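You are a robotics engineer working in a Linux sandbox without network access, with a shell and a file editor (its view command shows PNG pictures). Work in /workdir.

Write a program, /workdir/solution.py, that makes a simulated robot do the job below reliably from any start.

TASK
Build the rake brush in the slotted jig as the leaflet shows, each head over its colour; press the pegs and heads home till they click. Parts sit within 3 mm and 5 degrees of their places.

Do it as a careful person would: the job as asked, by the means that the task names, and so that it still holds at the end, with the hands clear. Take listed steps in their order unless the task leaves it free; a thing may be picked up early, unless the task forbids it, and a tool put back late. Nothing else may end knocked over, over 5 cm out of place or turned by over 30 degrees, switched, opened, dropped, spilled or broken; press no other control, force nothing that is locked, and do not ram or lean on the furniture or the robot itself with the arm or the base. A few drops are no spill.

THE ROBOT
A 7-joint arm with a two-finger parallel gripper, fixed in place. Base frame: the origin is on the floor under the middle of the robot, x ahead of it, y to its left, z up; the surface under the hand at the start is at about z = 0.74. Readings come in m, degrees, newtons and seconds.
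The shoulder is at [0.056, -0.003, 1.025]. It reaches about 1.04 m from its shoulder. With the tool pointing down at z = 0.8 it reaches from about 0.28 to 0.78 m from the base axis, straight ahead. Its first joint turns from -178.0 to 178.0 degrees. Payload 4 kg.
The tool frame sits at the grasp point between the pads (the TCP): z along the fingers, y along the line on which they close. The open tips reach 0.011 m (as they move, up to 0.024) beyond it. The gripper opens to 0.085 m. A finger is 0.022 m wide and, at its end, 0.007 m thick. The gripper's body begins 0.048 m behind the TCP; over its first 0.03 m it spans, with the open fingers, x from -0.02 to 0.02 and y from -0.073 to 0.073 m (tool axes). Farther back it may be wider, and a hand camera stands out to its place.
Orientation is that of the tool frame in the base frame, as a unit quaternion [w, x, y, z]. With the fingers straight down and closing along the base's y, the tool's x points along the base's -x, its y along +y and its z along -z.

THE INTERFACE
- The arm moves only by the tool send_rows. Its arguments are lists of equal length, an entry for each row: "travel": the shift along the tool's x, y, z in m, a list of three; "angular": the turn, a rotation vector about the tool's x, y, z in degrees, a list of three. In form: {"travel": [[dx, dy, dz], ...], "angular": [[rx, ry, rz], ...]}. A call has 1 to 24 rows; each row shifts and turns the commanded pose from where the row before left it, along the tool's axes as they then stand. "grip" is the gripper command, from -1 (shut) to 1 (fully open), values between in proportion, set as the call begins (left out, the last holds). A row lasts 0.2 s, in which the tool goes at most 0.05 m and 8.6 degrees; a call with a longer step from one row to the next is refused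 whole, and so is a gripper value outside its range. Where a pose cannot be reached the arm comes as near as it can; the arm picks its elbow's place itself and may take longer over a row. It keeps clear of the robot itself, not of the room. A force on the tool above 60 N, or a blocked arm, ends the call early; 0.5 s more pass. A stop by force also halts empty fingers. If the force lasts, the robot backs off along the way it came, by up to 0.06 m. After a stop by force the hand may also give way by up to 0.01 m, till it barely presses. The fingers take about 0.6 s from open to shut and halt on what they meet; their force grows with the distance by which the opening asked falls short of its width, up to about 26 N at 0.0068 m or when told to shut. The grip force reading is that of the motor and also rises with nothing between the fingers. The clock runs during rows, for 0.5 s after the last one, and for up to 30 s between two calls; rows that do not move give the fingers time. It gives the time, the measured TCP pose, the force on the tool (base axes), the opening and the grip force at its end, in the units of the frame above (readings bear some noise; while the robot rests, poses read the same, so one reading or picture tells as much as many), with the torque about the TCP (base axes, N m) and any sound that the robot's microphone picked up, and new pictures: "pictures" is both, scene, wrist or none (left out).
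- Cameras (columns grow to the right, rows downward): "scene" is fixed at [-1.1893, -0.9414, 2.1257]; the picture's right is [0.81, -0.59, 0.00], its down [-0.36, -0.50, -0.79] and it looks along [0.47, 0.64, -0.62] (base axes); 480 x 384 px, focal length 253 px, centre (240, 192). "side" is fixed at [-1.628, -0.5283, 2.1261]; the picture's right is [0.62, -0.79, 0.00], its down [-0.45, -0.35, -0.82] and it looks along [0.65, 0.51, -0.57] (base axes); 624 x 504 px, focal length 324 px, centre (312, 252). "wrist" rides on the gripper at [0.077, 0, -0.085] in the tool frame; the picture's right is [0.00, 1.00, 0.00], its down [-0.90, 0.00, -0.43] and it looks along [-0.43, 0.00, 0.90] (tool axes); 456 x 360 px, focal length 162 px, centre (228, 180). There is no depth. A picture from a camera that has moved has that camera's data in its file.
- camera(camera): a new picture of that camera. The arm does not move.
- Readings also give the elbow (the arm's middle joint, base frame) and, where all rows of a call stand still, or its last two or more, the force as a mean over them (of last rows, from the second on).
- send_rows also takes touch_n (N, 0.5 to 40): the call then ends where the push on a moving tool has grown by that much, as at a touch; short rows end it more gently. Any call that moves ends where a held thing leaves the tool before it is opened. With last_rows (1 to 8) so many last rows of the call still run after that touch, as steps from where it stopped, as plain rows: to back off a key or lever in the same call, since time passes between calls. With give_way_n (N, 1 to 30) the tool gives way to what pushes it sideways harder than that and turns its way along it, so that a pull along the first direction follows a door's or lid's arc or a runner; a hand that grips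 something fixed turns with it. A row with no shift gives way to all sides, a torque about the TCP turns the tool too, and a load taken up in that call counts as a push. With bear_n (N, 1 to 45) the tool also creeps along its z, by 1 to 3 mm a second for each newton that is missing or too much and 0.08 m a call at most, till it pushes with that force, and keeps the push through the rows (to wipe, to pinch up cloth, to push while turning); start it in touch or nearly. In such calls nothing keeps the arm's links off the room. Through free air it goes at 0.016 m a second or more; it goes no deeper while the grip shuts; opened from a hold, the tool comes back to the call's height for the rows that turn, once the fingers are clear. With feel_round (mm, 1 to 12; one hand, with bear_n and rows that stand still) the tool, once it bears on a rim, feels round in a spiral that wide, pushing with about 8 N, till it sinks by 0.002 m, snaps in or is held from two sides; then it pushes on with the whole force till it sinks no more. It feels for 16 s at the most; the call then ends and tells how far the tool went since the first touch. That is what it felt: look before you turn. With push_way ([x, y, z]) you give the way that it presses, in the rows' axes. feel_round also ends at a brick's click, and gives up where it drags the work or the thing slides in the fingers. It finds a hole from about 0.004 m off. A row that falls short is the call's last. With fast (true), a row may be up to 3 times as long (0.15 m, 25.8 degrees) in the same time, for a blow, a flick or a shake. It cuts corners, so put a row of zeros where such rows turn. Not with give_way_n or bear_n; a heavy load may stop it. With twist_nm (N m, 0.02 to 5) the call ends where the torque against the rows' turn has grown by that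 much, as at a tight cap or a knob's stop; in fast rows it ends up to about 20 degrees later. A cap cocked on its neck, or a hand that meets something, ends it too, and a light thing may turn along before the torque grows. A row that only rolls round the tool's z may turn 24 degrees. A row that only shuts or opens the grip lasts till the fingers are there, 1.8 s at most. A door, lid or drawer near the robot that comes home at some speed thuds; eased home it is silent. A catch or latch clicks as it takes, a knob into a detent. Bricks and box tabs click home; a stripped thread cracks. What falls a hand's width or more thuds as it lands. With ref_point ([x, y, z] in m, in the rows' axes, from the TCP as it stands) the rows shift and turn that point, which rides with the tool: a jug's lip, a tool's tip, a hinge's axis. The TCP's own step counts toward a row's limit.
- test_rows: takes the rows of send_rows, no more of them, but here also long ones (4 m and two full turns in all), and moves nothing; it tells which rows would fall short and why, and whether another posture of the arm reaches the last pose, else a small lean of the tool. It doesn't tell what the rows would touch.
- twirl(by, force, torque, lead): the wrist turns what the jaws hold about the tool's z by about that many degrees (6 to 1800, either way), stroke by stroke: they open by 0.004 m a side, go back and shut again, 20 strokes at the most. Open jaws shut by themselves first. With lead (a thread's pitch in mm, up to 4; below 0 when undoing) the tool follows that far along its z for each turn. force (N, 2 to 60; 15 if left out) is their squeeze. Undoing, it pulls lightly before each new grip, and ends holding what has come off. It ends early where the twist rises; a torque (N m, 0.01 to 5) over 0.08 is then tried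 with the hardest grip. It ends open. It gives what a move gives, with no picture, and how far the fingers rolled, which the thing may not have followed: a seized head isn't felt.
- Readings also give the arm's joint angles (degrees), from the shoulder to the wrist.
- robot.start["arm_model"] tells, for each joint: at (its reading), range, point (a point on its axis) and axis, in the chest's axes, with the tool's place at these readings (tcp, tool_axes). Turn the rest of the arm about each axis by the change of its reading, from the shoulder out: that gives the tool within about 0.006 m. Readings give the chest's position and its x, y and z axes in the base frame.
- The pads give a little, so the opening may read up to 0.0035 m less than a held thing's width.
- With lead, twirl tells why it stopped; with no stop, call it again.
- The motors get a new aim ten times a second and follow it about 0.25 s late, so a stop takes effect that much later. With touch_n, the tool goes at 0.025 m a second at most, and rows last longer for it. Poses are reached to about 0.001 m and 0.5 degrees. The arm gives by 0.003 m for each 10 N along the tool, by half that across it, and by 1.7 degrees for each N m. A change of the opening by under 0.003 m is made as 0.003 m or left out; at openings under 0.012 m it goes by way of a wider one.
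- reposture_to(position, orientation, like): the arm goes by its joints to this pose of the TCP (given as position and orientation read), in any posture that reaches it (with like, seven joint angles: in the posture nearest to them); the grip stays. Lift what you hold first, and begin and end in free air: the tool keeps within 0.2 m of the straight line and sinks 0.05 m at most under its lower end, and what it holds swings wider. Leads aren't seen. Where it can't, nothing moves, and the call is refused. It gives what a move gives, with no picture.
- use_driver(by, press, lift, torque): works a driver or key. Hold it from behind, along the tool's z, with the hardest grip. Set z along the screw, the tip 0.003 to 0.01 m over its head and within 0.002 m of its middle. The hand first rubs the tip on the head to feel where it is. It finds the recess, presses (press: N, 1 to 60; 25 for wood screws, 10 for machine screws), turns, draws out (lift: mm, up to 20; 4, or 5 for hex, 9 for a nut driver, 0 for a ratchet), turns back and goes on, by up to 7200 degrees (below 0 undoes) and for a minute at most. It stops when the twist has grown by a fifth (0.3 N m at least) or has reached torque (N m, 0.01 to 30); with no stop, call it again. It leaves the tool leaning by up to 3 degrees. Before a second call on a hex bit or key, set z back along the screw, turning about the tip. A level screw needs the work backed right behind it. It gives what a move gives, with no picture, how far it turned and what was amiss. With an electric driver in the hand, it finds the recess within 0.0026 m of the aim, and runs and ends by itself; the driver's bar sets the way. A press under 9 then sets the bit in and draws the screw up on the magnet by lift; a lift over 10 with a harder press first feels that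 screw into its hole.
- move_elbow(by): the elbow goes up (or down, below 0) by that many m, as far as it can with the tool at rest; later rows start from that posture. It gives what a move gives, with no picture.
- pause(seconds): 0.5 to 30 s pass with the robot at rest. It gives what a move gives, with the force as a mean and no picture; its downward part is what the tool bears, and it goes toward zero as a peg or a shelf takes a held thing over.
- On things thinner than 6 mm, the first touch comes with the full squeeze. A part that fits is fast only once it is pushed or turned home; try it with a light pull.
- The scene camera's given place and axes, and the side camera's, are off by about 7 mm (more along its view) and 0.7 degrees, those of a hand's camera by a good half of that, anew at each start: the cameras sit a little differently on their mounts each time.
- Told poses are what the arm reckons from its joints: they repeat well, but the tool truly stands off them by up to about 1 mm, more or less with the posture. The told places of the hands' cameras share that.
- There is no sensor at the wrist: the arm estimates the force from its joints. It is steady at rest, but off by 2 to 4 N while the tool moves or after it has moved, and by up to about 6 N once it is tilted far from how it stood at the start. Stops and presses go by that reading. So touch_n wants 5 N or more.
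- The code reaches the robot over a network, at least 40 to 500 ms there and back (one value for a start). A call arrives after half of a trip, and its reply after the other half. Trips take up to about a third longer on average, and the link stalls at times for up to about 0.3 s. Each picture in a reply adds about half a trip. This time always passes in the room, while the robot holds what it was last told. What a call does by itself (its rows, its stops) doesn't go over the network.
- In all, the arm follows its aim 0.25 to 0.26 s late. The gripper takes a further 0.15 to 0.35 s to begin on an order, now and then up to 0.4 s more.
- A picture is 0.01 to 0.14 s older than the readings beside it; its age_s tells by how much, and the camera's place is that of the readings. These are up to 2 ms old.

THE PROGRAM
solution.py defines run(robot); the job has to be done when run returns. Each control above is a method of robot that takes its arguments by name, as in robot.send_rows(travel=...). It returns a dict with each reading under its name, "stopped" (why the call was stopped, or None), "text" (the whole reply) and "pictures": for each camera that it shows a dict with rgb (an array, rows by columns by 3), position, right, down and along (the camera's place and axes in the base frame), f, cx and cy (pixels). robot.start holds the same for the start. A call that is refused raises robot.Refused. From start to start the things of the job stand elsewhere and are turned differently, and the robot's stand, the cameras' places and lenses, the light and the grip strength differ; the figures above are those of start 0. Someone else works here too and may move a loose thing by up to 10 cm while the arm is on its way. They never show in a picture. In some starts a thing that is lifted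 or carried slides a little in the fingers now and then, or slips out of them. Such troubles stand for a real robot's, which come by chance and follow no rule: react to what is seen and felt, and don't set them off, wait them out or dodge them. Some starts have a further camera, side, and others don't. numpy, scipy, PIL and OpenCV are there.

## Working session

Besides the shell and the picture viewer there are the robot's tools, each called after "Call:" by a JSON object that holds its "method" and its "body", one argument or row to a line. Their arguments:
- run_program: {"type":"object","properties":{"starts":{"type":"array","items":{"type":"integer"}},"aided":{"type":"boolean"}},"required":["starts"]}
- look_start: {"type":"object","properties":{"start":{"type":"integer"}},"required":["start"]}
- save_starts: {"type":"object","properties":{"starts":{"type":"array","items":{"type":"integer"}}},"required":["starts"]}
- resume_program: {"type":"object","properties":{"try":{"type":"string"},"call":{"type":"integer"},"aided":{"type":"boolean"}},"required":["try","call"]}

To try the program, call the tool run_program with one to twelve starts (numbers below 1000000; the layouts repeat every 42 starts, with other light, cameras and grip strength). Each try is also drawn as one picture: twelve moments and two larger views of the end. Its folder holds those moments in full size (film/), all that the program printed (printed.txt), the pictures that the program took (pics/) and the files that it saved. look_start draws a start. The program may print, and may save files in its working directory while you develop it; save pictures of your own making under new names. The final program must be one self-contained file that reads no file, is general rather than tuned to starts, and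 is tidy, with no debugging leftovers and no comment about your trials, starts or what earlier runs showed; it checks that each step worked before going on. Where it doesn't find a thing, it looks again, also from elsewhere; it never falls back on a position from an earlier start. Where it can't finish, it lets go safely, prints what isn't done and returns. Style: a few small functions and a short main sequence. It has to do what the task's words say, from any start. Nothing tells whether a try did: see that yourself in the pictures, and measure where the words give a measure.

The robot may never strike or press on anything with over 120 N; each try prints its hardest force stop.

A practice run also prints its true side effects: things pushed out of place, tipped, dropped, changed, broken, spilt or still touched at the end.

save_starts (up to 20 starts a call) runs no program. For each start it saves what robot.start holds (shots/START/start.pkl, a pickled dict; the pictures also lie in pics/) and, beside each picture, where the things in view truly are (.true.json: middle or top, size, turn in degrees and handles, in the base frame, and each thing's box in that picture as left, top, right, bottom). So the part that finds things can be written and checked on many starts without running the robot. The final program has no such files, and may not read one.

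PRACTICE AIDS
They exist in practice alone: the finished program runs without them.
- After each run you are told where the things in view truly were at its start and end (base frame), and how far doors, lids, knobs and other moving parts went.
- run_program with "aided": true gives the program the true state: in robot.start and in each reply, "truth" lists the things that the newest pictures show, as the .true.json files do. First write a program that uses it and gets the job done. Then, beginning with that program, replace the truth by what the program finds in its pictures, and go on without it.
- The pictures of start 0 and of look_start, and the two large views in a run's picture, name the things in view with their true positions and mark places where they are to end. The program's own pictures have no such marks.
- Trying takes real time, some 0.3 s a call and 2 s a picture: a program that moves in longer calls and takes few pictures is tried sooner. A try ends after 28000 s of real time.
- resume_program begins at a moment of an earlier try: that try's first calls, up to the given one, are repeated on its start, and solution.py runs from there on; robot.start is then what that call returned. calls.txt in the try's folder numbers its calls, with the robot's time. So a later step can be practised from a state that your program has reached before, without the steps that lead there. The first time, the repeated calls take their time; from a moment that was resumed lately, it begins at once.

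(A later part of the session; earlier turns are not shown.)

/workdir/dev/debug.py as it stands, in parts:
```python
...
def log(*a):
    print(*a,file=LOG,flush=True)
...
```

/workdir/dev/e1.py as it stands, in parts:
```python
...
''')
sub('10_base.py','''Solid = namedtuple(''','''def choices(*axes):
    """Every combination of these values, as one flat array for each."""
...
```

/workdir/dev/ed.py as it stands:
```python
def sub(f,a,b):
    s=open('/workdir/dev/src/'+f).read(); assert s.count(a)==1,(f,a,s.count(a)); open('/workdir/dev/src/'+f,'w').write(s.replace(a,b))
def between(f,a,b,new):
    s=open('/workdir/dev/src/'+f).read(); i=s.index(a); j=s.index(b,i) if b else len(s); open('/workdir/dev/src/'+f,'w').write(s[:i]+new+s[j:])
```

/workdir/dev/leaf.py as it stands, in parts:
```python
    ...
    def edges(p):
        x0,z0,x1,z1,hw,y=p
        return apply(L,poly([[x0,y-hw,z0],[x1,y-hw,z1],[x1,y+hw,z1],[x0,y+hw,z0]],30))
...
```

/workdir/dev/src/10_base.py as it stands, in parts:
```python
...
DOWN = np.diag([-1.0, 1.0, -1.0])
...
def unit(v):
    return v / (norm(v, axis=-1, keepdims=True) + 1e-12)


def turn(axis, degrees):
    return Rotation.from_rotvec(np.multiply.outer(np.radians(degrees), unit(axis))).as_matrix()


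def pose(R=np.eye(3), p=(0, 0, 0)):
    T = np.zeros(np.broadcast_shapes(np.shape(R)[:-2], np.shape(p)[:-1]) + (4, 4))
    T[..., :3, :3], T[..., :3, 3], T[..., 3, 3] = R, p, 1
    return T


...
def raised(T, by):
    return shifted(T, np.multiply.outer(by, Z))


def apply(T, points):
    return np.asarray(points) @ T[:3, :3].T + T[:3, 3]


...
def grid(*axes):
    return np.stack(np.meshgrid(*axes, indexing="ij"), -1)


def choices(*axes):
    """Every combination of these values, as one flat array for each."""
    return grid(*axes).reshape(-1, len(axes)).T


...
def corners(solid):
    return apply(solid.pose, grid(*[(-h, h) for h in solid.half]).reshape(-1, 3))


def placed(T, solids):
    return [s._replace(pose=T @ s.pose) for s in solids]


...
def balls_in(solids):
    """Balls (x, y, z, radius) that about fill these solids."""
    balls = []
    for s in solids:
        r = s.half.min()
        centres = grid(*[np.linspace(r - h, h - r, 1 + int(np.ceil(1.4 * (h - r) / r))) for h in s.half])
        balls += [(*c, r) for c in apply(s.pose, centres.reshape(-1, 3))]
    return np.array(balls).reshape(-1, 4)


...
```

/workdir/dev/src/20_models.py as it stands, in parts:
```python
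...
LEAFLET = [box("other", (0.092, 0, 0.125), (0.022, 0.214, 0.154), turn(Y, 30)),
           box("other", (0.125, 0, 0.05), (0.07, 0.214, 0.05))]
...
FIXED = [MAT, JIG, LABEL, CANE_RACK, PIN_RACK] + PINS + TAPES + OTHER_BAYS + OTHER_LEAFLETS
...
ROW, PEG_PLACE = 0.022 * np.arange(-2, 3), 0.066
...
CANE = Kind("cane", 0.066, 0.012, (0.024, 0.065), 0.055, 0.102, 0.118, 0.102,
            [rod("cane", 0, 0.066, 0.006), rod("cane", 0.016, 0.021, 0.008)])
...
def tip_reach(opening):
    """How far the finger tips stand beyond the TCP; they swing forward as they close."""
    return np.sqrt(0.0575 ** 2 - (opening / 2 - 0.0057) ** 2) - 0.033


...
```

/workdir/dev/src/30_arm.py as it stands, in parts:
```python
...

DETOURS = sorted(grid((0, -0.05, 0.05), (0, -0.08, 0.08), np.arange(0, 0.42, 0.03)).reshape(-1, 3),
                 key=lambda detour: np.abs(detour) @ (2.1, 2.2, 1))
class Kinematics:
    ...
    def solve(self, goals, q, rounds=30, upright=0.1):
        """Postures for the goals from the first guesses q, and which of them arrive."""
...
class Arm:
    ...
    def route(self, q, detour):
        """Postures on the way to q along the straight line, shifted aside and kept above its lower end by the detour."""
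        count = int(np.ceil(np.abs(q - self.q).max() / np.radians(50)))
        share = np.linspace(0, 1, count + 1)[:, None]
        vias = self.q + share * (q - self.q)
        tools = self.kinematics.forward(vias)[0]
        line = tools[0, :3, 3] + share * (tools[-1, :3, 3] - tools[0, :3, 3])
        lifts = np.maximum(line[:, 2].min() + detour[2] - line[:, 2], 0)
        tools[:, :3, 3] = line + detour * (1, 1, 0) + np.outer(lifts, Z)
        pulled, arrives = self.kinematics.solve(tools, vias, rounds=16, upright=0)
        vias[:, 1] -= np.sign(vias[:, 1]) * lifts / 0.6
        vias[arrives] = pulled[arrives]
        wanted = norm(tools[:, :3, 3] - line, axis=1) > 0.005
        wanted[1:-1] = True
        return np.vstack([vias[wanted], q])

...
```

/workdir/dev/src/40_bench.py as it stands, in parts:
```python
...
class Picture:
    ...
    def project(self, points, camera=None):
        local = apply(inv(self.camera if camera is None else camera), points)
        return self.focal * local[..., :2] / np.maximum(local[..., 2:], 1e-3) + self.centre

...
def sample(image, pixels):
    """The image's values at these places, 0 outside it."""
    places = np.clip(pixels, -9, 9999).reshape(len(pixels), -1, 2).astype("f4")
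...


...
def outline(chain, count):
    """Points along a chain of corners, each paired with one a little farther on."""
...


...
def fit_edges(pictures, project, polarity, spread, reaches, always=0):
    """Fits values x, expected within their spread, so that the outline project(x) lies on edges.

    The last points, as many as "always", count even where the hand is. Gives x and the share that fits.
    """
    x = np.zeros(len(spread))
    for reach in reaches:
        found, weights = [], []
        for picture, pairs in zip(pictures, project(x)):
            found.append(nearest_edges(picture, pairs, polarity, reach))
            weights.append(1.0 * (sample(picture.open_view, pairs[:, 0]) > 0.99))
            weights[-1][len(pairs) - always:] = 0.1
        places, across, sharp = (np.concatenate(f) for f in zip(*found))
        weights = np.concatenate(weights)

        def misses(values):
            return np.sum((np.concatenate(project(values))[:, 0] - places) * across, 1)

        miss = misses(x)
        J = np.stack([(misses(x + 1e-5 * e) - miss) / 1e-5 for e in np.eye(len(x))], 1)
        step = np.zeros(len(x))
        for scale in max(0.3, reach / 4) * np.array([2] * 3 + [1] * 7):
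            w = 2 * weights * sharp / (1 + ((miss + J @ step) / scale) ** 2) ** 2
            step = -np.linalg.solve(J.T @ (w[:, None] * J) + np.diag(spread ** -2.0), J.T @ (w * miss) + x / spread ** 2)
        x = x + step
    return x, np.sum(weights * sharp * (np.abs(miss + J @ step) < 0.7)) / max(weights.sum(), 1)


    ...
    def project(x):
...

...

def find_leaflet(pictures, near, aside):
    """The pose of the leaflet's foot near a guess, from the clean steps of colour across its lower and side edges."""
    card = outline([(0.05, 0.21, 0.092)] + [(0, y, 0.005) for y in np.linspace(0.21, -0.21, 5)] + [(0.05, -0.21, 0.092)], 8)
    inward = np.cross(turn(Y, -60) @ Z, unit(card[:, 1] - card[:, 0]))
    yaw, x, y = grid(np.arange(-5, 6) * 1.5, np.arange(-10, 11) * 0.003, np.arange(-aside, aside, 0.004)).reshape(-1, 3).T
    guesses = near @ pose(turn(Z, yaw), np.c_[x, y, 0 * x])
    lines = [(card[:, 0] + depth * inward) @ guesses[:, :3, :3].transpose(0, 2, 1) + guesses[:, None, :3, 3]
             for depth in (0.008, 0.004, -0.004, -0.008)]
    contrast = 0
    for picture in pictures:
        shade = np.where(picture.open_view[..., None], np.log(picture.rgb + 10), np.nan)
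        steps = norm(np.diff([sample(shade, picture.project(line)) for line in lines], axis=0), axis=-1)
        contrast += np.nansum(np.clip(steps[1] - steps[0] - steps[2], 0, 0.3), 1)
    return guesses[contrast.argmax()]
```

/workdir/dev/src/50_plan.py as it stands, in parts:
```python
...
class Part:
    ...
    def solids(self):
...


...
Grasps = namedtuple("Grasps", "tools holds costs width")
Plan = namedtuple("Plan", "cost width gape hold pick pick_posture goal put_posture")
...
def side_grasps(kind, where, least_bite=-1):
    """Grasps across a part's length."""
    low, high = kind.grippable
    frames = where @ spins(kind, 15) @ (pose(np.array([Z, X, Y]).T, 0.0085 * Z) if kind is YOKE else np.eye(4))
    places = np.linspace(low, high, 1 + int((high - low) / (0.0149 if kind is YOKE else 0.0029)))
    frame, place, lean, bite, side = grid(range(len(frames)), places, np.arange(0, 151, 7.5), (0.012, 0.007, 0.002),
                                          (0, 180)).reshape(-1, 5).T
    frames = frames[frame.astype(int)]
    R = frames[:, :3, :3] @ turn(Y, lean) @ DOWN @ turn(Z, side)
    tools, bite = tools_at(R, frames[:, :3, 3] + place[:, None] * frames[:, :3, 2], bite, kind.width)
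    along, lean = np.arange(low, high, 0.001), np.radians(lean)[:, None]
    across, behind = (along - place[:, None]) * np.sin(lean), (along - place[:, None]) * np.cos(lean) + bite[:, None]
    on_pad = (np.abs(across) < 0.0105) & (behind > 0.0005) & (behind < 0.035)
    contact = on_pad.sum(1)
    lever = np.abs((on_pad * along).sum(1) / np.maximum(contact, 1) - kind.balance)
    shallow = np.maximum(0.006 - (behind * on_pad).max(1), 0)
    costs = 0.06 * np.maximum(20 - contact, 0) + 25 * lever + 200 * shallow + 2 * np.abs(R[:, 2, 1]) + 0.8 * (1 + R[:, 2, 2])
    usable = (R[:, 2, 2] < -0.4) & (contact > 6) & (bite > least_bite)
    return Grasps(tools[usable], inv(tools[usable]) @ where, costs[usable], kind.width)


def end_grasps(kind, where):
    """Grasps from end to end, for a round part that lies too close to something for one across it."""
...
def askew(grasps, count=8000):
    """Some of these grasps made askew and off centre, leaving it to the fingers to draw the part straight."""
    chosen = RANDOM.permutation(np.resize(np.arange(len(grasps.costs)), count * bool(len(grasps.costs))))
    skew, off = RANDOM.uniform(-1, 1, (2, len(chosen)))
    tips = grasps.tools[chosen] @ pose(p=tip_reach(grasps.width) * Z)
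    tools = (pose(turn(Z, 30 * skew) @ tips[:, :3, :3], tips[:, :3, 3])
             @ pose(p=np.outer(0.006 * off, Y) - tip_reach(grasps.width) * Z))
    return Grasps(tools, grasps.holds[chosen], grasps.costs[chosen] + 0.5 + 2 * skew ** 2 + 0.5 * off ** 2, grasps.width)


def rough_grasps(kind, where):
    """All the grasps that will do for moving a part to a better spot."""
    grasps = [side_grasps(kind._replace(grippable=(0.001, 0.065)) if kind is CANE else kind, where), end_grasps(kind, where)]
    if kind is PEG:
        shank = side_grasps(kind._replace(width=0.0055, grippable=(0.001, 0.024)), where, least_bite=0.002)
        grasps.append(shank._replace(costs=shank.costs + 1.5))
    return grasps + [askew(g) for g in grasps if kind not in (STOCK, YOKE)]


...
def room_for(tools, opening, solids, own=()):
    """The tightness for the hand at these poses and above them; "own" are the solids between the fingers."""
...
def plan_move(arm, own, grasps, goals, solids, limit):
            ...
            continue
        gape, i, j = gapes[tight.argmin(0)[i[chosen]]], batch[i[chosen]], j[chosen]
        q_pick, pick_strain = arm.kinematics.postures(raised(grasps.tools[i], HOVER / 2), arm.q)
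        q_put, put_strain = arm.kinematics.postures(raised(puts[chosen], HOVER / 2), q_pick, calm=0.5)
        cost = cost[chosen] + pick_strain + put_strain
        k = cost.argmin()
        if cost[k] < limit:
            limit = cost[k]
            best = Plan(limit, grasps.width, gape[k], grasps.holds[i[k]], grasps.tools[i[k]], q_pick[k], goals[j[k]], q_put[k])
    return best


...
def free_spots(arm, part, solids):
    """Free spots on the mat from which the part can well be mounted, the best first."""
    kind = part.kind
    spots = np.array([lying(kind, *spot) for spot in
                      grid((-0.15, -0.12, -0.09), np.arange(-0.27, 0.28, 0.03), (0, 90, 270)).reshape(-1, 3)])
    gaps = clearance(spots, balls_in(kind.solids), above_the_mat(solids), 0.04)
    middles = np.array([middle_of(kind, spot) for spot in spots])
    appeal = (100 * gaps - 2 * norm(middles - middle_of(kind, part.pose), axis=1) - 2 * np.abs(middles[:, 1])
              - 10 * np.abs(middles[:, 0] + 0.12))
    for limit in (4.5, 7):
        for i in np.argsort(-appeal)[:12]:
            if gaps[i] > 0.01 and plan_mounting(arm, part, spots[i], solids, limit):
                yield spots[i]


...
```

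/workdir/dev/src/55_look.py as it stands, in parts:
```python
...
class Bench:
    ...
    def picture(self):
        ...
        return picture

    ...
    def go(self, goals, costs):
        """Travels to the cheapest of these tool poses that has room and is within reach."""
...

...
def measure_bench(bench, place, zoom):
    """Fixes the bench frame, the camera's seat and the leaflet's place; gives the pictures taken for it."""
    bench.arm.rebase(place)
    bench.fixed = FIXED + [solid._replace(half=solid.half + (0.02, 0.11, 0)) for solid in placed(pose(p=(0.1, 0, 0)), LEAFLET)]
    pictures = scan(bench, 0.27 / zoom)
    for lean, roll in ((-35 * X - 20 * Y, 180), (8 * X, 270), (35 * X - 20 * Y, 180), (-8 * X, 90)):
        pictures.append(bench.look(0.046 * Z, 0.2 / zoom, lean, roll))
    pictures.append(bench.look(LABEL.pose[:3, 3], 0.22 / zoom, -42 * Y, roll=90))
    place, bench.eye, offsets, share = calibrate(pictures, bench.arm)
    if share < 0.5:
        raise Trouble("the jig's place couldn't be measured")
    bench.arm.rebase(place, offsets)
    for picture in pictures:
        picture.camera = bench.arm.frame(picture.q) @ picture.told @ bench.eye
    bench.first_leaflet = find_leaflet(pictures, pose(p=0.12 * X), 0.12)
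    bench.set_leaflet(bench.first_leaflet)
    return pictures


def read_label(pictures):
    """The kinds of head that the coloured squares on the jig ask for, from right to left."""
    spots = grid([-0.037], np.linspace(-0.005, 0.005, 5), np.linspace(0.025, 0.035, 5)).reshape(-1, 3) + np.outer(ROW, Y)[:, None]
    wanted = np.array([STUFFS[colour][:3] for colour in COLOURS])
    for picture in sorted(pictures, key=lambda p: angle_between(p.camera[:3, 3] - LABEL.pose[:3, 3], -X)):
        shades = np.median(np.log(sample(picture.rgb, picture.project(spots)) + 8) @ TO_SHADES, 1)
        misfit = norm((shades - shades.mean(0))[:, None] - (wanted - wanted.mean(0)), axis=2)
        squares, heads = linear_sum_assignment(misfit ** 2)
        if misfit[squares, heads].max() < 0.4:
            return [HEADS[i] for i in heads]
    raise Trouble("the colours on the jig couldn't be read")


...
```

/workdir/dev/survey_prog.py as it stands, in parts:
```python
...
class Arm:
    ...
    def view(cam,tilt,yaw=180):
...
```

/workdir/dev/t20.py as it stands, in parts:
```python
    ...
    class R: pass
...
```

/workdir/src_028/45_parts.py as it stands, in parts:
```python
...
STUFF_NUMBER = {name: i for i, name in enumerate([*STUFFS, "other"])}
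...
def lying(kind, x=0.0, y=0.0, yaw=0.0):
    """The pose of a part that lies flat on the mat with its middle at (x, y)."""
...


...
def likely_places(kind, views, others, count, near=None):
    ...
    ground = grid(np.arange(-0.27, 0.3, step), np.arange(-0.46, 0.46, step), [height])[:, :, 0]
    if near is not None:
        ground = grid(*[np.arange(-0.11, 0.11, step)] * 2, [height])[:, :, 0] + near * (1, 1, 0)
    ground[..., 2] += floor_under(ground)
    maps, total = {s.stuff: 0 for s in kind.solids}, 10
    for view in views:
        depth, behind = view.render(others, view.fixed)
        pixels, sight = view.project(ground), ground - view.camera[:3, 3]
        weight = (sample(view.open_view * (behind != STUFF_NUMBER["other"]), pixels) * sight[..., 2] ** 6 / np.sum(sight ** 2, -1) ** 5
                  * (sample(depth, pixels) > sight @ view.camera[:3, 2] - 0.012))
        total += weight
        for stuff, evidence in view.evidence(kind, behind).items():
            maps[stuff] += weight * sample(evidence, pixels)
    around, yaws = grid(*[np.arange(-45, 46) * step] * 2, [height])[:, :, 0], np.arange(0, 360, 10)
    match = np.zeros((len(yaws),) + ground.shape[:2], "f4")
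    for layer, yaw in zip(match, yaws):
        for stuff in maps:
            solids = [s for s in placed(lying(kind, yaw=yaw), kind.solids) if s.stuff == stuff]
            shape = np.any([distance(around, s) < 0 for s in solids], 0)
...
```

```bash
cd /workdir/dev/src; cat 60_steps.py; cat ../debug.py
```

```text
# ---------------------------------------------------------------- handling the parts

def pick(bench, part, plan, rough=False):
    """Takes the part as planned and lifts it; gives its pose in the tool frame."""
    arm = bench.arm
    part.attempts += 1
    arm.grip(plan.gape)
    arm.travel(raised(plan.pick, HOVER), plan.pick_posture, bench.solids())
    if arm.lower(plan.pick) > 0.003:
        raise Trouble(f"something is in the way at the {part.kind.name}")
    arm.grip(0)
    part.racked = False
    if not (0.003 < arm.opening < plan.width + 0.009 if rough else abs(arm.opening + 0.001 - plan.width) < 0.0035):
        arm.grip(plan.gape)
        raise Trouble(f"the fingers missed the {part.kind.name}")
    off = inv(arm.tool) @ plan.pick
    hold = nudged([off[0, 3], 0, off[2, 3], 0, off[0, 2], 0]) @ plan.hold
    arm.load, bench.held = placed(hold, part.kind.solids), (part, plan)
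    arm.line(raised(arm.aim, HOVER))
    return hold


def let_go(bench):
    """Eases the push, opens the fingers and draws them back."""
    arm = bench.arm
    arm.line(arm.tool)
    arm.load, bench.held = [], None
    arm.grip(max(arm.opening + LOOSE, 0.015))
    arm.line(arm.aim @ pose(p=-0.04 * Z))
    arm.line(raised(arm.aim, 0.04))


def lay_down(bench, put, posture):
    arm = bench.arm
    arm.travel(raised(put, HOVER), posture, bench.solids(bench.held[0]))
    arm.lower(put)
    let_go(bench)


def shove(bench, start, posture, stroke):
    """Pushes something along the mat with the shut finger tips."""
    arm, back = bench.arm, pose(p=-0.08 * Z)
    arm.grip(0)
    arm.travel(start @ back, posture, bench.solids())
    if arm.lower(start) < 0.003:
        arm.line(shifted(start, stroke), step=0.003, touch_n=12)
        arm.line(raised(start, 0.002))
    arm.line(start @ back)
    arm.grip(FULL_OPENING)


def push(arm, floor, most, steady=0.0):
    """Presses down in small steps till a click, the floor's height or that force; tells whether something resists.

    With "steady" above 0 it works against the arm's drifting aside.
    """
    clicks, idle, start, force = arm.clicks, arm.reading["contact_force"][2], arm.tool[:3, 3], 0
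    while arm.clicks == clicks and force < most and arm.tool[2, 3] > floor and arm.aim[2, 3] > floor - 0.025:
        step = steady * (start - arm.tool[:3, 3]) * (1, 1, 0) - 0.002 * Z
        force = arm.line(shifted(arm.aim, step), step=0.0015)["contact_force"][2] - idle
    return arm.tool[2, 3] - arm.aim[2, 3] > 0.002


def spiral(pitch, radius):
    """Level shifts along a spiral, about one pitch apart."""
    radii = pitch * np.sqrt(np.arange(np.pi * (radius / pitch) ** 2) / np.pi)
    return radii[:, None] * (turn(Z, 360 * radii / pitch) @ X)


def enter(arm, put, depth):
    """Lowers the tool toward "put", where the held part is by that depth in its hole; tells whether it went in.

    On the rim it feels round for the hole, so lightly that the part doesn't turn in the fingers. The brush has play
    and follows a sliding push, so at each spot the tool also lifts off and comes down anew.
    """
    def aim_at(shift, rise):
        arm.line(shifted(put, shift + (arm.tool[2, 3] + rise - put[2, 3]) * Z))
        return arm.tool[2, 3] < level - 0.0011

    arm.lower(raised(put, depth + 0.006))
    shifts = [shift for shift in spiral(0.0019, 0.0075) if abs(shift @ put[:3, 1]) < 0.0036]
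    tried, level = 0, arm.tool[2, 3]
    while arm.tool[2, 3] > put[2, 3] + 0.68 * depth:
        if tried == len(shifts):
            return False
        sank = aim_at(shifts[tried], -0.003)
        if tried and not sank:
            aim_at(shifts[tried], 0.002)
            sank = aim_at(shifts[tried], -0.005)
        if sank and tried:
            put = shifted(put, (arm.tool - put)[:3, 3] * (1, 1, 0))
        if sank or not tried:
            level = arm.tool[2, 3]
        tried = 0 if sank else tried + 1
    arm.lower(put, step=0.003)
    return True


def caught(arm):
    """Whether the held part is fast on the brush: lifted a little, it then can't be moved aside."""
    start = arm.tool
    lifted = raised(start, 0.016)
    arm.line(lifted)
    fast = bool(arm.line(lifted @ pose(p=0.014 * Y), touch_n=8)["stopped"])
    arm.line(lifted)
    if fast:
        arm.lower(start)
    return fast


def insert(bench, part, plan):
    """Brings the part over its place and lowers it in, as far as it goes while it is held."""
    arm, kind, clicks = bench.arm, part.kind, bench.arm.clicks
    put, depth = plan.goal @ inv(pick(bench, part, plan)), kind.entry - kind.release
    arm.travel(raised(put, depth + 0.02), plan.put_posture, bench.solids(part))
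    is_in = enter(arm, put, depth)
    if is_in and kind in HEADS:  # A head that stays high sits askew, and would only jam under a push.
        is_in = arm.tool[2, 3] < put[2, 3] + 0.0075 and push(arm, put[2, 3] - 0.004, 20)
        is_in = arm.clicks > clicks or is_in and caught(arm)
    elif is_in and kind is not STOCK:
        is_in = push(arm, put[2, 3] - 0.004, 8) or arm.clicks > clicks
    if not is_in:
        raise Trouble(f"the {kind.name} didn't go in")
    part.seated = arm.clicks > clicks or kind in (CANE, YOKE) and arm.tool[2, 3] < put[2, 3] + 0.003
    part.pose, part.mounted = part.home, True
    let_go(bench)


def press_home(bench, part):
    """Presses on the part's top with the shut finger tips, till it clicks or stands firm at the right height."""
    arm, kind, clicks = bench.arm, part.kind, bench.arm.clicks
    slant, side, spin = grid((0, 15, 30), range(0, 360, 90), (90, 270)).reshape(-1, 3).T
    R = turn(Z, side) @ turn(Y, slant) @ turn(Z, spin - side) @ DOWN
    arm.grip(0)
    left = []
    for y in (-PEG_PLACE, PEG_PLACE) if kind is YOKE else (0,):
        top = apply(part.home, (0, y, kind.length))
        goals = pose(R, top) @ pose(p=-tip_reach(0) * Z)
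        bench.go(raised(goals, 0.06), slant / 10 + side % 180 / 90 + room_for(raised(goals, 0.007), 0, bench.solids(part)))
        goal = pose(arm.aim[:3, :3], top) @ pose(p=-tip_reach(0) * Z)
        arm.lower(goal, 6)
        firm = push(arm, goal[2, 3] - 0.005, 30 if kind in (PEG, *HEADS) else 8, steady=0.6)
        left.append(arm.tool[2, 3] - goal[2, 3] - np.abs(arm.tool[2, :2]) @ (0.0065, 0.007) if firm else -1)
        arm.line(raised(arm.tool, 0.05))
    part.seated = arm.clicks > clicks or np.abs(left).max() < 0.003
    if not part.seated and max(left) < 0:
        part.pose, part.mounted = None, False
        raise Lost(f"the {kind.name} isn't in its place")
    if not part.seated:
        raise Trouble(f"the {kind.name} doesn't go home")


def get_clear(bench):
    """Puts back whatever the fingers hold, and lifts and opens them."""
    arm = bench.arm
    if arm.opening < 0.003:
        arm.load, bench.held = [], None
    arm.line(raised(arm.tool, 0.06 if bench.held else 0.03))
    if bench.held:
        plan = bench.held[1]
        lay_down(bench, plan.pick, plan.pick_posture)
    arm.grip(FULL_OPENING)


# ---------------------------------------------------------------- the job

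def built_before(bench, part):
    """The solids that the brush will have gained by this part's turn."""
    earlier = bench.parts[:bench.parts.index(part)]
    return [s for other in earlier if not other.mounted for s in placed(other.home, other.kind.solids)]


def neighbours(bench, part, reach):
    """The loose parts that come within that reach of this one, or of the space just over it; the nearest first."""
    balls, lifts = balls_in(part.solids()), pose(p=np.outer((0.006, 0.015, 0.03), Z))
    gaps = {other: clearance(lifts, balls, other.solids(), 1.0).min() for other in bench.loose() if other is not part}
    return sorted((other for other in gaps if gaps[other] < reach), key=gaps.get)


def lying_on(bench, part):
    return [other for other in neighbours(bench, part, -0.001)
            if middle_of(other.kind, other.pose)[2] > middle_of(part.kind, part.pose)[2] + 0.004]


def awkward(bench, part):
    """Whether the part had better be laid down afresh before it is mounted."""
    tipped = part.kind is PEG and part.pose[2, 2] > 0.1 and not part.parked
    return not part.racked and (tipped or part.attempts > 1 or lying_on(bench, part) or propped(part.kind, part.pose))


def make_room(bench, part):
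    """Moves the part to a better spot or, failing that, one that lies on it or next to it; gives the one moved."""
    for other in lying_on(bench, part) or [part] + neighbours(bench, part, 0.05):
        if other is not part:
            locate(bench, other)
        plan = other.attempts < 4 and plan_parking(bench.arm, other, bench.solids(other), built_before(bench, other))
        if plan:
            put = plan.goal @ inv(pick(bench, other, plan, rough=True))
            other.pose, other.attempts, other.parked = plan.goal, 0, True
            lay_down(bench, put, plan.put_posture)
            return other
    part.attempts = 0
    plan = plan_nudge(bench, part) or plan_shove(bench.arm, part, bench.solids(part))
    if not plan:
        raise Trouble(f"the fingers can't get at the {part.kind.name}")
    shove(bench, *plan)
    look_over(bench)
    return None


def clear_from_jig(bench, part):
    """Moves a part that the growing brush would shut in; tells whether that is settled."""
    if part.pose is None or norm(middle_of(part.kind, part.pose)[:2] / (0.16, 0.19)) > 1:
        return True
    if plan_mounting(bench.arm, part, part.pose, bench.solids(part) + built_before(bench, part), 5):
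        return True
    locate(bench, part)
    return make_room(bench, part) is part


def mount(bench, part):
    """Puts the part in its place, or does a step toward that; tells whether it is in."""
    if not part.mounted and not part.racked:
        try:
            locate(bench, part)
        except Lost:  # It may have fallen into its place; pressing there will tell.
            part.pose, part.mounted = part.home, True
    if not part.mounted:
        plan = not awkward(bench, part) and plan_mounting(bench.arm, part, part.pose, bench.solids(part), 7)
        if not plan:
            make_room(bench, part)
            return False
        insert(bench, part, plan)
    if not part.seated:
        press_home(bench, part)
    return True


def persist(step, bench, part, tries):
    """Repeats a step till it is done, with a fresh look over the mat after any trouble; tells whether it is."""
    upset = False
    while tries > 0:
        tries -= 1
        try:
            get_clear(bench)
            if upset:
                look_over(bench)
            upset = False
            if step(bench, part):
                return True
        except (Trouble, bench.arm.robot.Refused) as trouble:
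            print(f"Trying again: {trouble}.")
            upset, tries = True, tries - 3 * isinstance(trouble, Lost)
    return False


def build(bench):
    return all(part.seated or persist(mount, bench, part, 16) for part in bench.parts)


def withdraw(bench, _):
    bench.go(pose(turn(Z, range(0, 360, 30)) @ DOWN, (-0.15, 0, 0.32)), 0)
    return True


def run(robot):
    bench = Bench(robot)
    try:
        pictures, heads = survey(bench)
    except Trouble as trouble:
        print(f"Nothing is built: {trouble}.")
        return
    bench.parts = ([Part(STOCK)] + [Part(CANE, y, hole) for y, hole in zip(ROW, CANE_HOLES)] + [Part(YOKE)]
                   + [Part(PEG, y) for y in (-PEG_PLACE, PEG_PLACE)] + [Part(kind, y) for kind, y in zip(heads, ROW)])
    find_parts(bench, pictures)
    for part in bench.loose()[1:]:
        persist(clear_from_jig, bench, part, 5)
    if build(bench) and bench.arm.pops:
        for part in bench.parts:
            part.seated = part.kind in (STOCK, CANE, YOKE)
        build(bench)
    persist(withdraw, bench, None, 2)
    undone = [part.kind.name for part in bench.parts if not part.seated]
    print(f"Not in place: {', '.join(undone)}." if undone else "The brush is built.")

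# ======== DEBUG HOOKS (practice only)
import pickle, time, traceback
LOG=open('log.txt','w'); TRUTH={'all':[], 'last':[]}; DUMP=[]
def log(*a):
    print(*a,file=LOG,flush=True)
def mm(v,d=1): return np.round(np.array(v)*1000,d).tolist()
def tname(kind): return {'stock':'brush stock','cane':'short cane','yoke':'brush yoke','peg':'locking peg'}.get(kind.name) or kind.name.replace(' head',' brush head')
def truth_err(arm,kind,where):
    L=[t for t in TRUTH['last'] if t['name']==tname(kind)]
    if not L or where is None: return 'no truth'
    m=middle_of(kind,where); t=min(L,key=lambda t:norm(apply(arm.base,t['centre'])-m))
    return 'true-est %s tilt %.0f/%.0f'%(mm(apply(arm.base,t['centre'])-m),t['tilt'],angle_between(where[:3,2],Z))
class Spy:
    def __init__(s,robot): s.r=robot; s.start=robot.start; s.Refused=robot.Refused; s.n=0; s.arm=None
    def __getattr__(s,name):
        def call(**k):
            try: r=getattr(s.r,name)(**k)
            except s.Refused as e: log('   REFUSED',name,str(e)[:150]); raise
            s.n+=1
            if r.get('truth'): TRUTH['last']=r['truth']
            base=s.arm.frame(np.radians(r['joint angles'])) if s.arm and 'joint angles' in r else np.eye(4)
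            o={a:round(b,2) if isinstance(b,float) else b for a,b in k.items() if a not in('travel','angular','position','orientation','like','push_way','pictures')}
            extra={a:r[a] for a in r if a not in s.start and not a.startswith(('joints allow','mean','truth','stop')) and r[a]}
            if 'position' in r: log('   #%d t%.0f'%(s.n,r['time']),name[:4],o or '',mm(apply(base,r['position'])),'w%.1f'%(r['width']*1000),np.round(base[:3,:3]@r['contact_force'],1).tolist(),(r['stopped'] or '').replace('the force on the tool changed by as much as was asked','TOUCH')[:90],extra or '')
            return r
        return call
def hook(name,before=None,after=None):
    f=globals()[name]
    def g(*a,**k):
        if before: before(*a,**k)
        t0=time.process_time()
        try: r=f(*a,**k)
        except Trouble as e:
            if not hasattr(e,'seen'): log('!!',name,e); e.seen=1
            raise
        if after: after(r,time.process_time()-t0,*a,**k)
        return r
    globals()[name]=g
_B=Bench.__init__
def _init(self,robot):
    global BENCH
    _B(self,robot); robot.arm=self.arm; BENCH=self
Bench.__init__=_init
_P=Bench.picture
def _pic(self):
    p=_P(self); r=self.arm.reading
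    DUMP.append(dict(n=self.arm.robot.n,shot=r['pictures']['wrist'],opening=self.arm.opening,q=self.arm.q,offsets=self.arm.offsets,base=self.arm.base,eye=self.eye,tool=self.arm.tool,truth=r.get('truth'),load=[tuple(x) for x in self.arm.load],fixed=[tuple(x) for x in self.fixed],parts=[(x.kind.name,x.pose,x.mounted) for x in self.parts]))
    return p
Bench.picture=_pic
def peek(tag,kind,where):
    if BENCH.arm.robot.start.get('truth') is not None:
        BENCH.picture(); DUMP[-1].update(tag=tag,kind=kind.name,where=where); log('  ',tag,kind.name,truth_err(BENCH.arm,kind,where))
hook('guess_bench',after=lambda r,t,*a:log('guess',round(r[0],2),mm(r[1][:3,3]),'%.1fs'%t))
hook('calibrate',after=lambda r,t,*a:log('calib',round(r[3],2),np.degrees(r[2]).round(2),mm(r[0][:3,3]),'yaw %.2f'%np.degrees(np.arctan2(r[0][1,0],r[0][0,0])),mm(r[1][:3,3]),'%.1fs'%t))
hook('find_leaflet',after=lambda r,t,*a:log('leaflet',mm(r[:3,3])))
hook('read_label',after=lambda r,t,*a:log('label',[k.name for k in r]))
hook('find',after=lambda r,t,kind,*a:log('  find',kind.name,round(r[1],2),mm(middle_of(kind,r[0]),0),'%.1fs'%t))
hook('locate',after=lambda r,t,b,p:log('  located',p.kind.name,mm(middle_of(p.kind,p.pose),0),truth_err(b.arm,p.kind,p.pose),'%.1fs'%t))
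hook('fit_lying',after=lambda r,t,kind,*a:log('    fit',kind.name,round(r[1],2),mm(middle_of(kind,r[0]),0)))
hook('mount',before=lambda b,p:log('== mount',p.kind.name),after=lambda r,t,b,p:r and (get_clear(b),b.look(middle_of(p.kind,p.home)*(1,1,0)+(p.kind.home+p.kind.length)*Z,0.15,-30*Y),peek('mounted',p.kind,p.home)))
hook("pick",before=lambda b,p,pl,**k:log('  pick cost %.1f w%.0f/%.0f'%(pl.cost,pl.width*1000,pl.gape*1000),mm(pl.pick[:3,3],0),'z',pl.pick[:3,2].round(2),'goal',mm(pl.goal[:3,3],0),'put z',(pl.goal@inv(pl.hold))[:3,2].round(2)),after=lambda r,t,b,p,pl,**k:peek('held',p.kind,b.arm.tool@r))
hook('make_room',before=lambda b,p:log('== make room for',p.kind.name),after=lambda r,t,b,p:EVENTS.append(r.kind.name[:4] if r else 'SHOVE'))
hook('let_go',before=lambda b:b.held and peek('before release',b.held[0].kind,b.arm.tool@b.arm.load[0].pose@inv(b.held[0].kind.solids[0].pose)))
_L=Arm.lower
def _lower(self,goal,*a,**k):
    b=BENCH
    if b.held and not getattr(b,'hovered',None) is b.held:
        b.hovered=b.held; peek('hover',b.held[0].kind,self.tool@self.load[0].pose@inv(b.held[0].kind.solids[0].pose))
    return _L(self,goal,*a,**k)
Arm.lower=_lower
hook('press_home',before=lambda b,p:log('  press',p.kind.name))
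hook('plan_parking',after=lambda r,t,*a:log('  plan_parking',bool(r),'%.1fs'%t))
EVENTS=[]
_run=run
def run(robot):
    spy=Spy(robot)
    try: _run(spy)
    except Exception as e: log(traceback.format_exc()); print('EXC',repr(e)[:200])
    print('calls',spy.n,'t %.0f'%BENCH.arm.reading['time'],'mounted',sum(p.mounted for p in BENCH.parts),'clicks',BENCH.arm.clicks,'parked',*EVENTS,'cpu %.0f'%time.process_time())
    for e in DUMP: e['frame']=BENCH.arm.frame(e['q'])
    pickle.dump(dict(dump=DUMP,start={k:v for k,v in robot.start.items() if k not in('pictures',)}),open('dump.pkl','wb'))
def _ent(r,t,arm,put,rim):
    n=arm.robot.n-ENT[-1]; log('  enter',r,'calls',n,'off',mm((arm.tool-put)[:3,3]))
    if n>10: EVENTS.append('[%s %d %s]'%(BENCH.held[0].kind.name[:4],n,mm((arm.tool-put)[:2,3],0)))
hook('enter',before=lambda *a:ENT.append(BENCH.arm.robot.n),after=_ent)
ENT=[]
```

```bash
cd /workdir/dev; awk 'length>120{print FILENAME":"FNR": "length}' src/*.py; grep -n "reshape(-1, [0-9]).T" src/*.py | cut -c1-150; cat ed.py; cat t48.py; free -m
```

```text
src/30_arm.py:160: 121
src/40_bench.py:124: 121
src/40_bench.py:155: 124
src/40_bench.py:157: 122
src/45_parts.py:121: 135
src/50_plan.py:58: 125
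src/50_plan.py:65: 127
src/50_plan.py:80: 121
src/50_plan.py:85: 125
src/50_plan.py:144: 127
src/50_plan.py:247: 126
src/55_look.py:81: 127
src/55_look.py:99: 130
src/60_steps.py:141: 123
src/40_bench.py:157:    yaw, x, y = grid(np.arange(-5, 6) * 1.5, np.arange(-10, 11) * 0.003, np.arange(-aside, aside, 0.004)).reshape(-1, 3).T
src/50_plan.py:48:                                          (0, 180)).reshape(-1, 5).T
src/50_plan.py:65:    spin, aside, bite, side = grid(np.arange(0, 360, 7.5), np.arange(-3, 4) * 0.003, (0.012, 0.005), (0, 180)).reshape(-1, 4).T
src/50_plan.py:246:    y, lean, spin = grid(np.arange(-0.19, 0.2, 0.02), (-10, 0, 10, 20), range(0, 360, 30)).reshape(-1, 3).T
src/60_steps.py:134:    slant, side, spin = grid((0, 15, 30), range(0, 360, 90), (90, 270)).reshape(-1, 3).T
def sub(f,a,b):
    s=open('/workdir/dev/src/'+f).read(); assert s.count(a)==1,(f,a,s.count(a)); open('/workdir/dev/src/'+f,'w').write(s.replace(a,b))
def between(f,a,b,new):
    s=open('/workdir/dev/src/'+f).read(); i=s.index(a); j=s.index(b,i) if b else len(s); open('/workdir/dev/src/'+f,'w').write(s[:i]+new+s[j:])
import resource,tracemalloc
exec(open('/workdir/dev/t20.py').read().split("if __name__")[0])
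rss=lambda:resource.getrusage(0).ru_maxrss//1024
D=dump('031_start49')[:16]; b=offline_bench('031_start49',80); import gc; gc.collect()
pics=[e['pic'] for e in D[2:15]]
def peak(name,f):
    tracemalloc.start(); t=time.time(); r=f(); print(name,tracemalloc.get_traced_memory()[1]>>20,'MB %.1fs'%(time.time()-t)); tracemalloc.stop(); return r
peak('guess',lambda:guess_bench([e['pic'] for e in D[:2]],0.74))
peak('leaflet',lambda:find_leaflet(pics,pose(p=0.12*X),0.12))
for p in b.parts: p.mounted=False
peak('find_parts',lambda:find_parts(b,pics))
h=b.parts[10]
peak('mount',lambda:plan_mounting(b.arm,h,h.pose,b.solids(h),7))
peak('park',lambda:plan_parking(b.arm,h,b.solids(h)))
peak('shove',lambda:plan_shove(b.arm,h,b.solids(h)))
y=b.parts[6]; peak('shove',lambda:plan_shove(b.arm,y,b.solids(y)))
peak('look',lambda:b.look(np.zeros(3),0.2))
               total        used        free      shared  buff/cache   available
Mem:            3984         352        3457          13         412        3631
Swap:              0           0           0
```

```bash
cd /workdir/dev; cp -r src ../src_036; cat > e5.py <<'EOF'
from ed import *
sub('30_arm.py','''"""Postures on the way to q along the straight line, shifted aside and kept above its lower end by the detour."""''',
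 '''"""Postures on the straight way to q, shifted aside and kept above its lower end by the detour."""''')
sub('30_arm.py','''DETOURS = sorted(grid((0, -0.05, 0.05), (0, -0.08, 0.08), np.arange(0, 0.42, 0.03)).reshape(-1, 3),''',
 '''DETOURS = sorted(choices((0, -0.05, 0.05), (0, -0.08, 0.08), np.arange(0, 0.42, 0.03)).T,''')
sub('40_bench.py','''            step = -np.linalg.solve(J.T @ (w[:, None] * J) + np.diag(spread ** -2.0), J.T @ (w * miss) + x / spread ** 2)
''','''            step = -np.linalg.solve(J.T @ (w[:, None] * J) + np.diag(stiffness), J.T @ (w * miss) + stiffness * x)
''')
sub('40_bench.py','''    x = np.zeros(len(spread))
''','''    x, stiffness = np.zeros(len(spread)), spread ** -2.0
''')
between('40_bench.py','def find_leaflet',None,'''def find_leaflet(pictures, near, aside):
    """The pose of the leaflet's foot near a guess, from the clean steps of colour across its lower and side edges."""
    foot = [(0, y, 0.005) for y in np.linspace(0.21, -0.21, 5)]
    card = outline([(0.05, 0.21, 0.092), *foot, (0.05, -0.21, 0.092)], 8)
    inward = np.cross(turn(Y, -60) @ Z, unit(card[:, 1] - card[:, 0]))
    yaw, x, y = choices(np.arange(-5, 6) * 1.5, np.arange(-10, 11) * 0.003, np.arange(-aside, aside, 0.004))
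    guesses = near @ pose(turn(Z, yaw), np.c_[x, y, 0 * x])

    def contrast(picture, poses):
        shade = np.where(picture.open_view[..., None], np.log(picture.rgb + 10), np.nan)
        lines = [(card[:, 0] + depth * inward) @ poses[:, :3, :3].transpose(0, 2, 1) + poses[:, None, :3, 3]
                 for depth in (0.008, 0.004, -0.004, -0.008)]
        steps = norm(np.diff([sample(shade, picture.project(line)) for line in lines], axis=0), axis=-1)
        return np.nansum(np.clip(steps[1] - steps[0] - steps[2], 0, 0.3), 1)

    contrasts = [sum(contrast(picture, poses) for picture in pictures) for poses in np.array_split(guesses, 6)]
    return guesses[np.concatenate(contrasts).argmax()]

''')
sub('45_parts.py','''        weight = (sample(view.open_view * (behind != STUFF_NUMBER["other"]), pixels) * sight[..., 2] ** 6 / np.sum(sight ** 2, -1) ** 5
                  * (sample(depth, pixels) > sight @ view.camera[:3, 2] - 0.012))
''','''        weight = sample(view.open_view * (behind != STUFF_NUMBER["other"]), pixels)
        weight = weight * (sample(depth, pixels) > sight @ view.camera[:3, 2] - 0.012)
        weight *= sight[..., 2] ** 6 / np.sum(sight ** 2, -1) ** 5
''')
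sub('50_plan.py','''    frame, place, lean, bite, side = grid(range(len(frames)), places, np.arange(0, 151, 7.5), (0.012, 0.007, 0.002),
                                          (0, 180)).reshape(-1, 5).T
''','''    frame, place, lean, bite, side = choices(range(len(frames)), places, np.arange(0, 151, 7.5),
                                             (0.012, 0.007, 0.002), (0, 180))
''')
sub('50_plan.py','''    costs = 0.06 * np.maximum(20 - contact, 0) + 25 * lever + 200 * shallow + 2 * np.abs(R[:, 2, 1]) + 0.8 * (1 + R[:, 2, 2])
''','''    slant = 2 * np.abs(R[:, 2, 1]) + 0.8 * (1 + R[:, 2, 2])
    costs = 0.06 * np.maximum(20 - contact, 0) + 25 * lever + 200 * shallow + slant
''')
sub('50_plan.py','''grid(np.arange(0, 360, 7.5), np.arange(-3, 4) * 0.003, (0.012, 0.005), (0, 180)).reshape(-1, 4).T''','''choices(np.arange(0, 360, 7.5), np.arange(-3, 4) * 0.003, (0.012, 0.005), (0, 180))''')
sub('50_plan.py','''    return Grasps(tools, grasps.holds[chosen], grasps.costs[chosen] + 0.5 + 2 * skew ** 2 + 0.5 * off ** 2, grasps.width)
''','''    costs = grasps.costs[chosen] + 0.5 + 2 * skew ** 2 + 0.5 * off ** 2
    return Grasps(tools, grasps.holds[chosen], costs, grasps.width)
''')
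sub('50_plan.py','''    grasps = [side_grasps(kind._replace(grippable=(0.001, 0.065)) if kind is CANE else kind, where), end_grasps(kind, where)]
''','''    anywhere = kind._replace(grippable=(0.001, 0.065)) if kind is CANE else kind
    grasps = [side_grasps(anywhere, where), end_grasps(kind, where)]
''')
sub('50_plan.py','''            best = Plan(limit, grasps.width, gape[k], grasps.holds[i[k]], grasps.tools[i[k]], q_pick[k], goals[j[k]], q_put[k])
''','''            best = Plan(limit, grasps.width, gape[k], grasps.holds[i[k]], grasps.tools[i[k]], q_pick[k],
                        goals[j[k]], q_put[k])
''')
sub('50_plan.py','''    spots = np.array([lying(kind, *spot) for spot in
                      grid((-0.15, -0.12, -0.09), np.arange(-0.27, 0.28, 0.03), (0, 90, 270)).reshape(-1, 3)])
''','''    places = choices((-0.15, -0.12, -0.09), np.arange(-0.27, 0.28, 0.03), (0, 90, 270)).T
    spots = np.array([lying(kind, *place) for place in places])
''')
sub('50_plan.py','''    y, lean, spin = grid(np.arange(-0.19, 0.2, 0.02), (-10, 0, 10, 20), range(0, 360, 30)).reshape(-1, 3).T
    tools = foot @ pose(turn(Y, lean) @ turn(Z, spin) @ DOWN, np.outer(y, Y) + (-0.002, 0, 0.024)) @ pose(p=-tip_reach(0) * Z)
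''','''    y, lean, spin = choices(np.arange(-0.19, 0.2, 0.02), (-10, 0, 10, 20), range(0, 360, 30))
    tips = foot @ pose(turn(Y, lean) @ turn(Z, spin) @ DOWN, np.outer(y, Y) + (-0.002, 0, 0.024))
    tools = tips @ pose(p=-tip_reach(0) * Z)
''')
sub('55_look.py','''    bench.fixed = FIXED + [solid._replace(half=solid.half + (0.02, 0.11, 0)) for solid in placed(pose(p=(0.1, 0, 0)), LEAFLET)]
''','''    leaflet_somewhere = [solid._replace(half=solid.half + (0.02, 0.11, 0)) for solid in LEAFLET]
    bench.fixed = FIXED + placed(pose(p=0.1 * X), leaflet_somewhere)
''')
sub('55_look.py','''    spots = grid([-0.037], np.linspace(-0.005, 0.005, 5), np.linspace(0.025, 0.035, 5)).reshape(-1, 3) + np.outer(ROW, Y)[:, None]
''','''    square = choices([-0.037], np.linspace(-0.005, 0.005, 5), np.linspace(0.025, 0.035, 5)).T
    spots = square + np.outer(ROW, Y)[:, None]
''')
sub('60_steps.py','''grid((0, 15, 30), range(0, 360, 90), (90, 270)).reshape(-1, 3).T''','''choices((0, 15, 30), range(0, 360, 90), (90, 270))''')
sub('60_steps.py','''        bench.go(raised(goals, 0.06), slant / 10 + side % 180 / 90 + room_for(raised(goals, 0.007), 0, bench.solids(part)))
''','''        tight = room_for(raised(goals, 0.007), 0, bench.solids(part))
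        bench.go(raised(goals, 0.06), slant / 10 + side % 180 / 90 + tight)
''')
sub('10_base.py','''apply(solid.pose, grid(*[(-h, h) for h in solid.half]).reshape(-1, 3))''','''apply(solid.pose, choices(*[(-h, h) for h in solid.half]).T)''')
sub('10_base.py','''        centres = grid(*[np.linspace(r - h, h - r, 1 + int(np.ceil(1.4 * (h - r) / r))) for h in s.half])
        balls += [(*c, r) for c in apply(s.pose, centres.reshape(-1, 3))]
''','''        centres = choices(*[np.linspace(r - h, h - r, 1 + int(np.ceil(1.4 * (h - r) / r))) for h in s.half]).T
        balls += [(*c, r) for c in apply(s.pose, centres)]
''')
EOF
python e5.py && ./build.sh debug.py; awk 'length>120{print FILENAME":"FNR": "length}' src/*.py; timeout 500 python t48.py
```

```text
1609 ../solution.py
guess 18 MB 2.7s
leaflet 28 MB 3.7s
find_parts 214 MB 36.2s
mount 124 MB 2.2s
park 124 MB 2.3s
shove 85 MB 3.7s
shove 85 MB 21.1s
go [ -0.  -77.  115.5] [ 0.  0. -1.] [-22.8   38.41   6.    88.7   -4.65  53.15 120.31]
look 46 MB 1.0s
```

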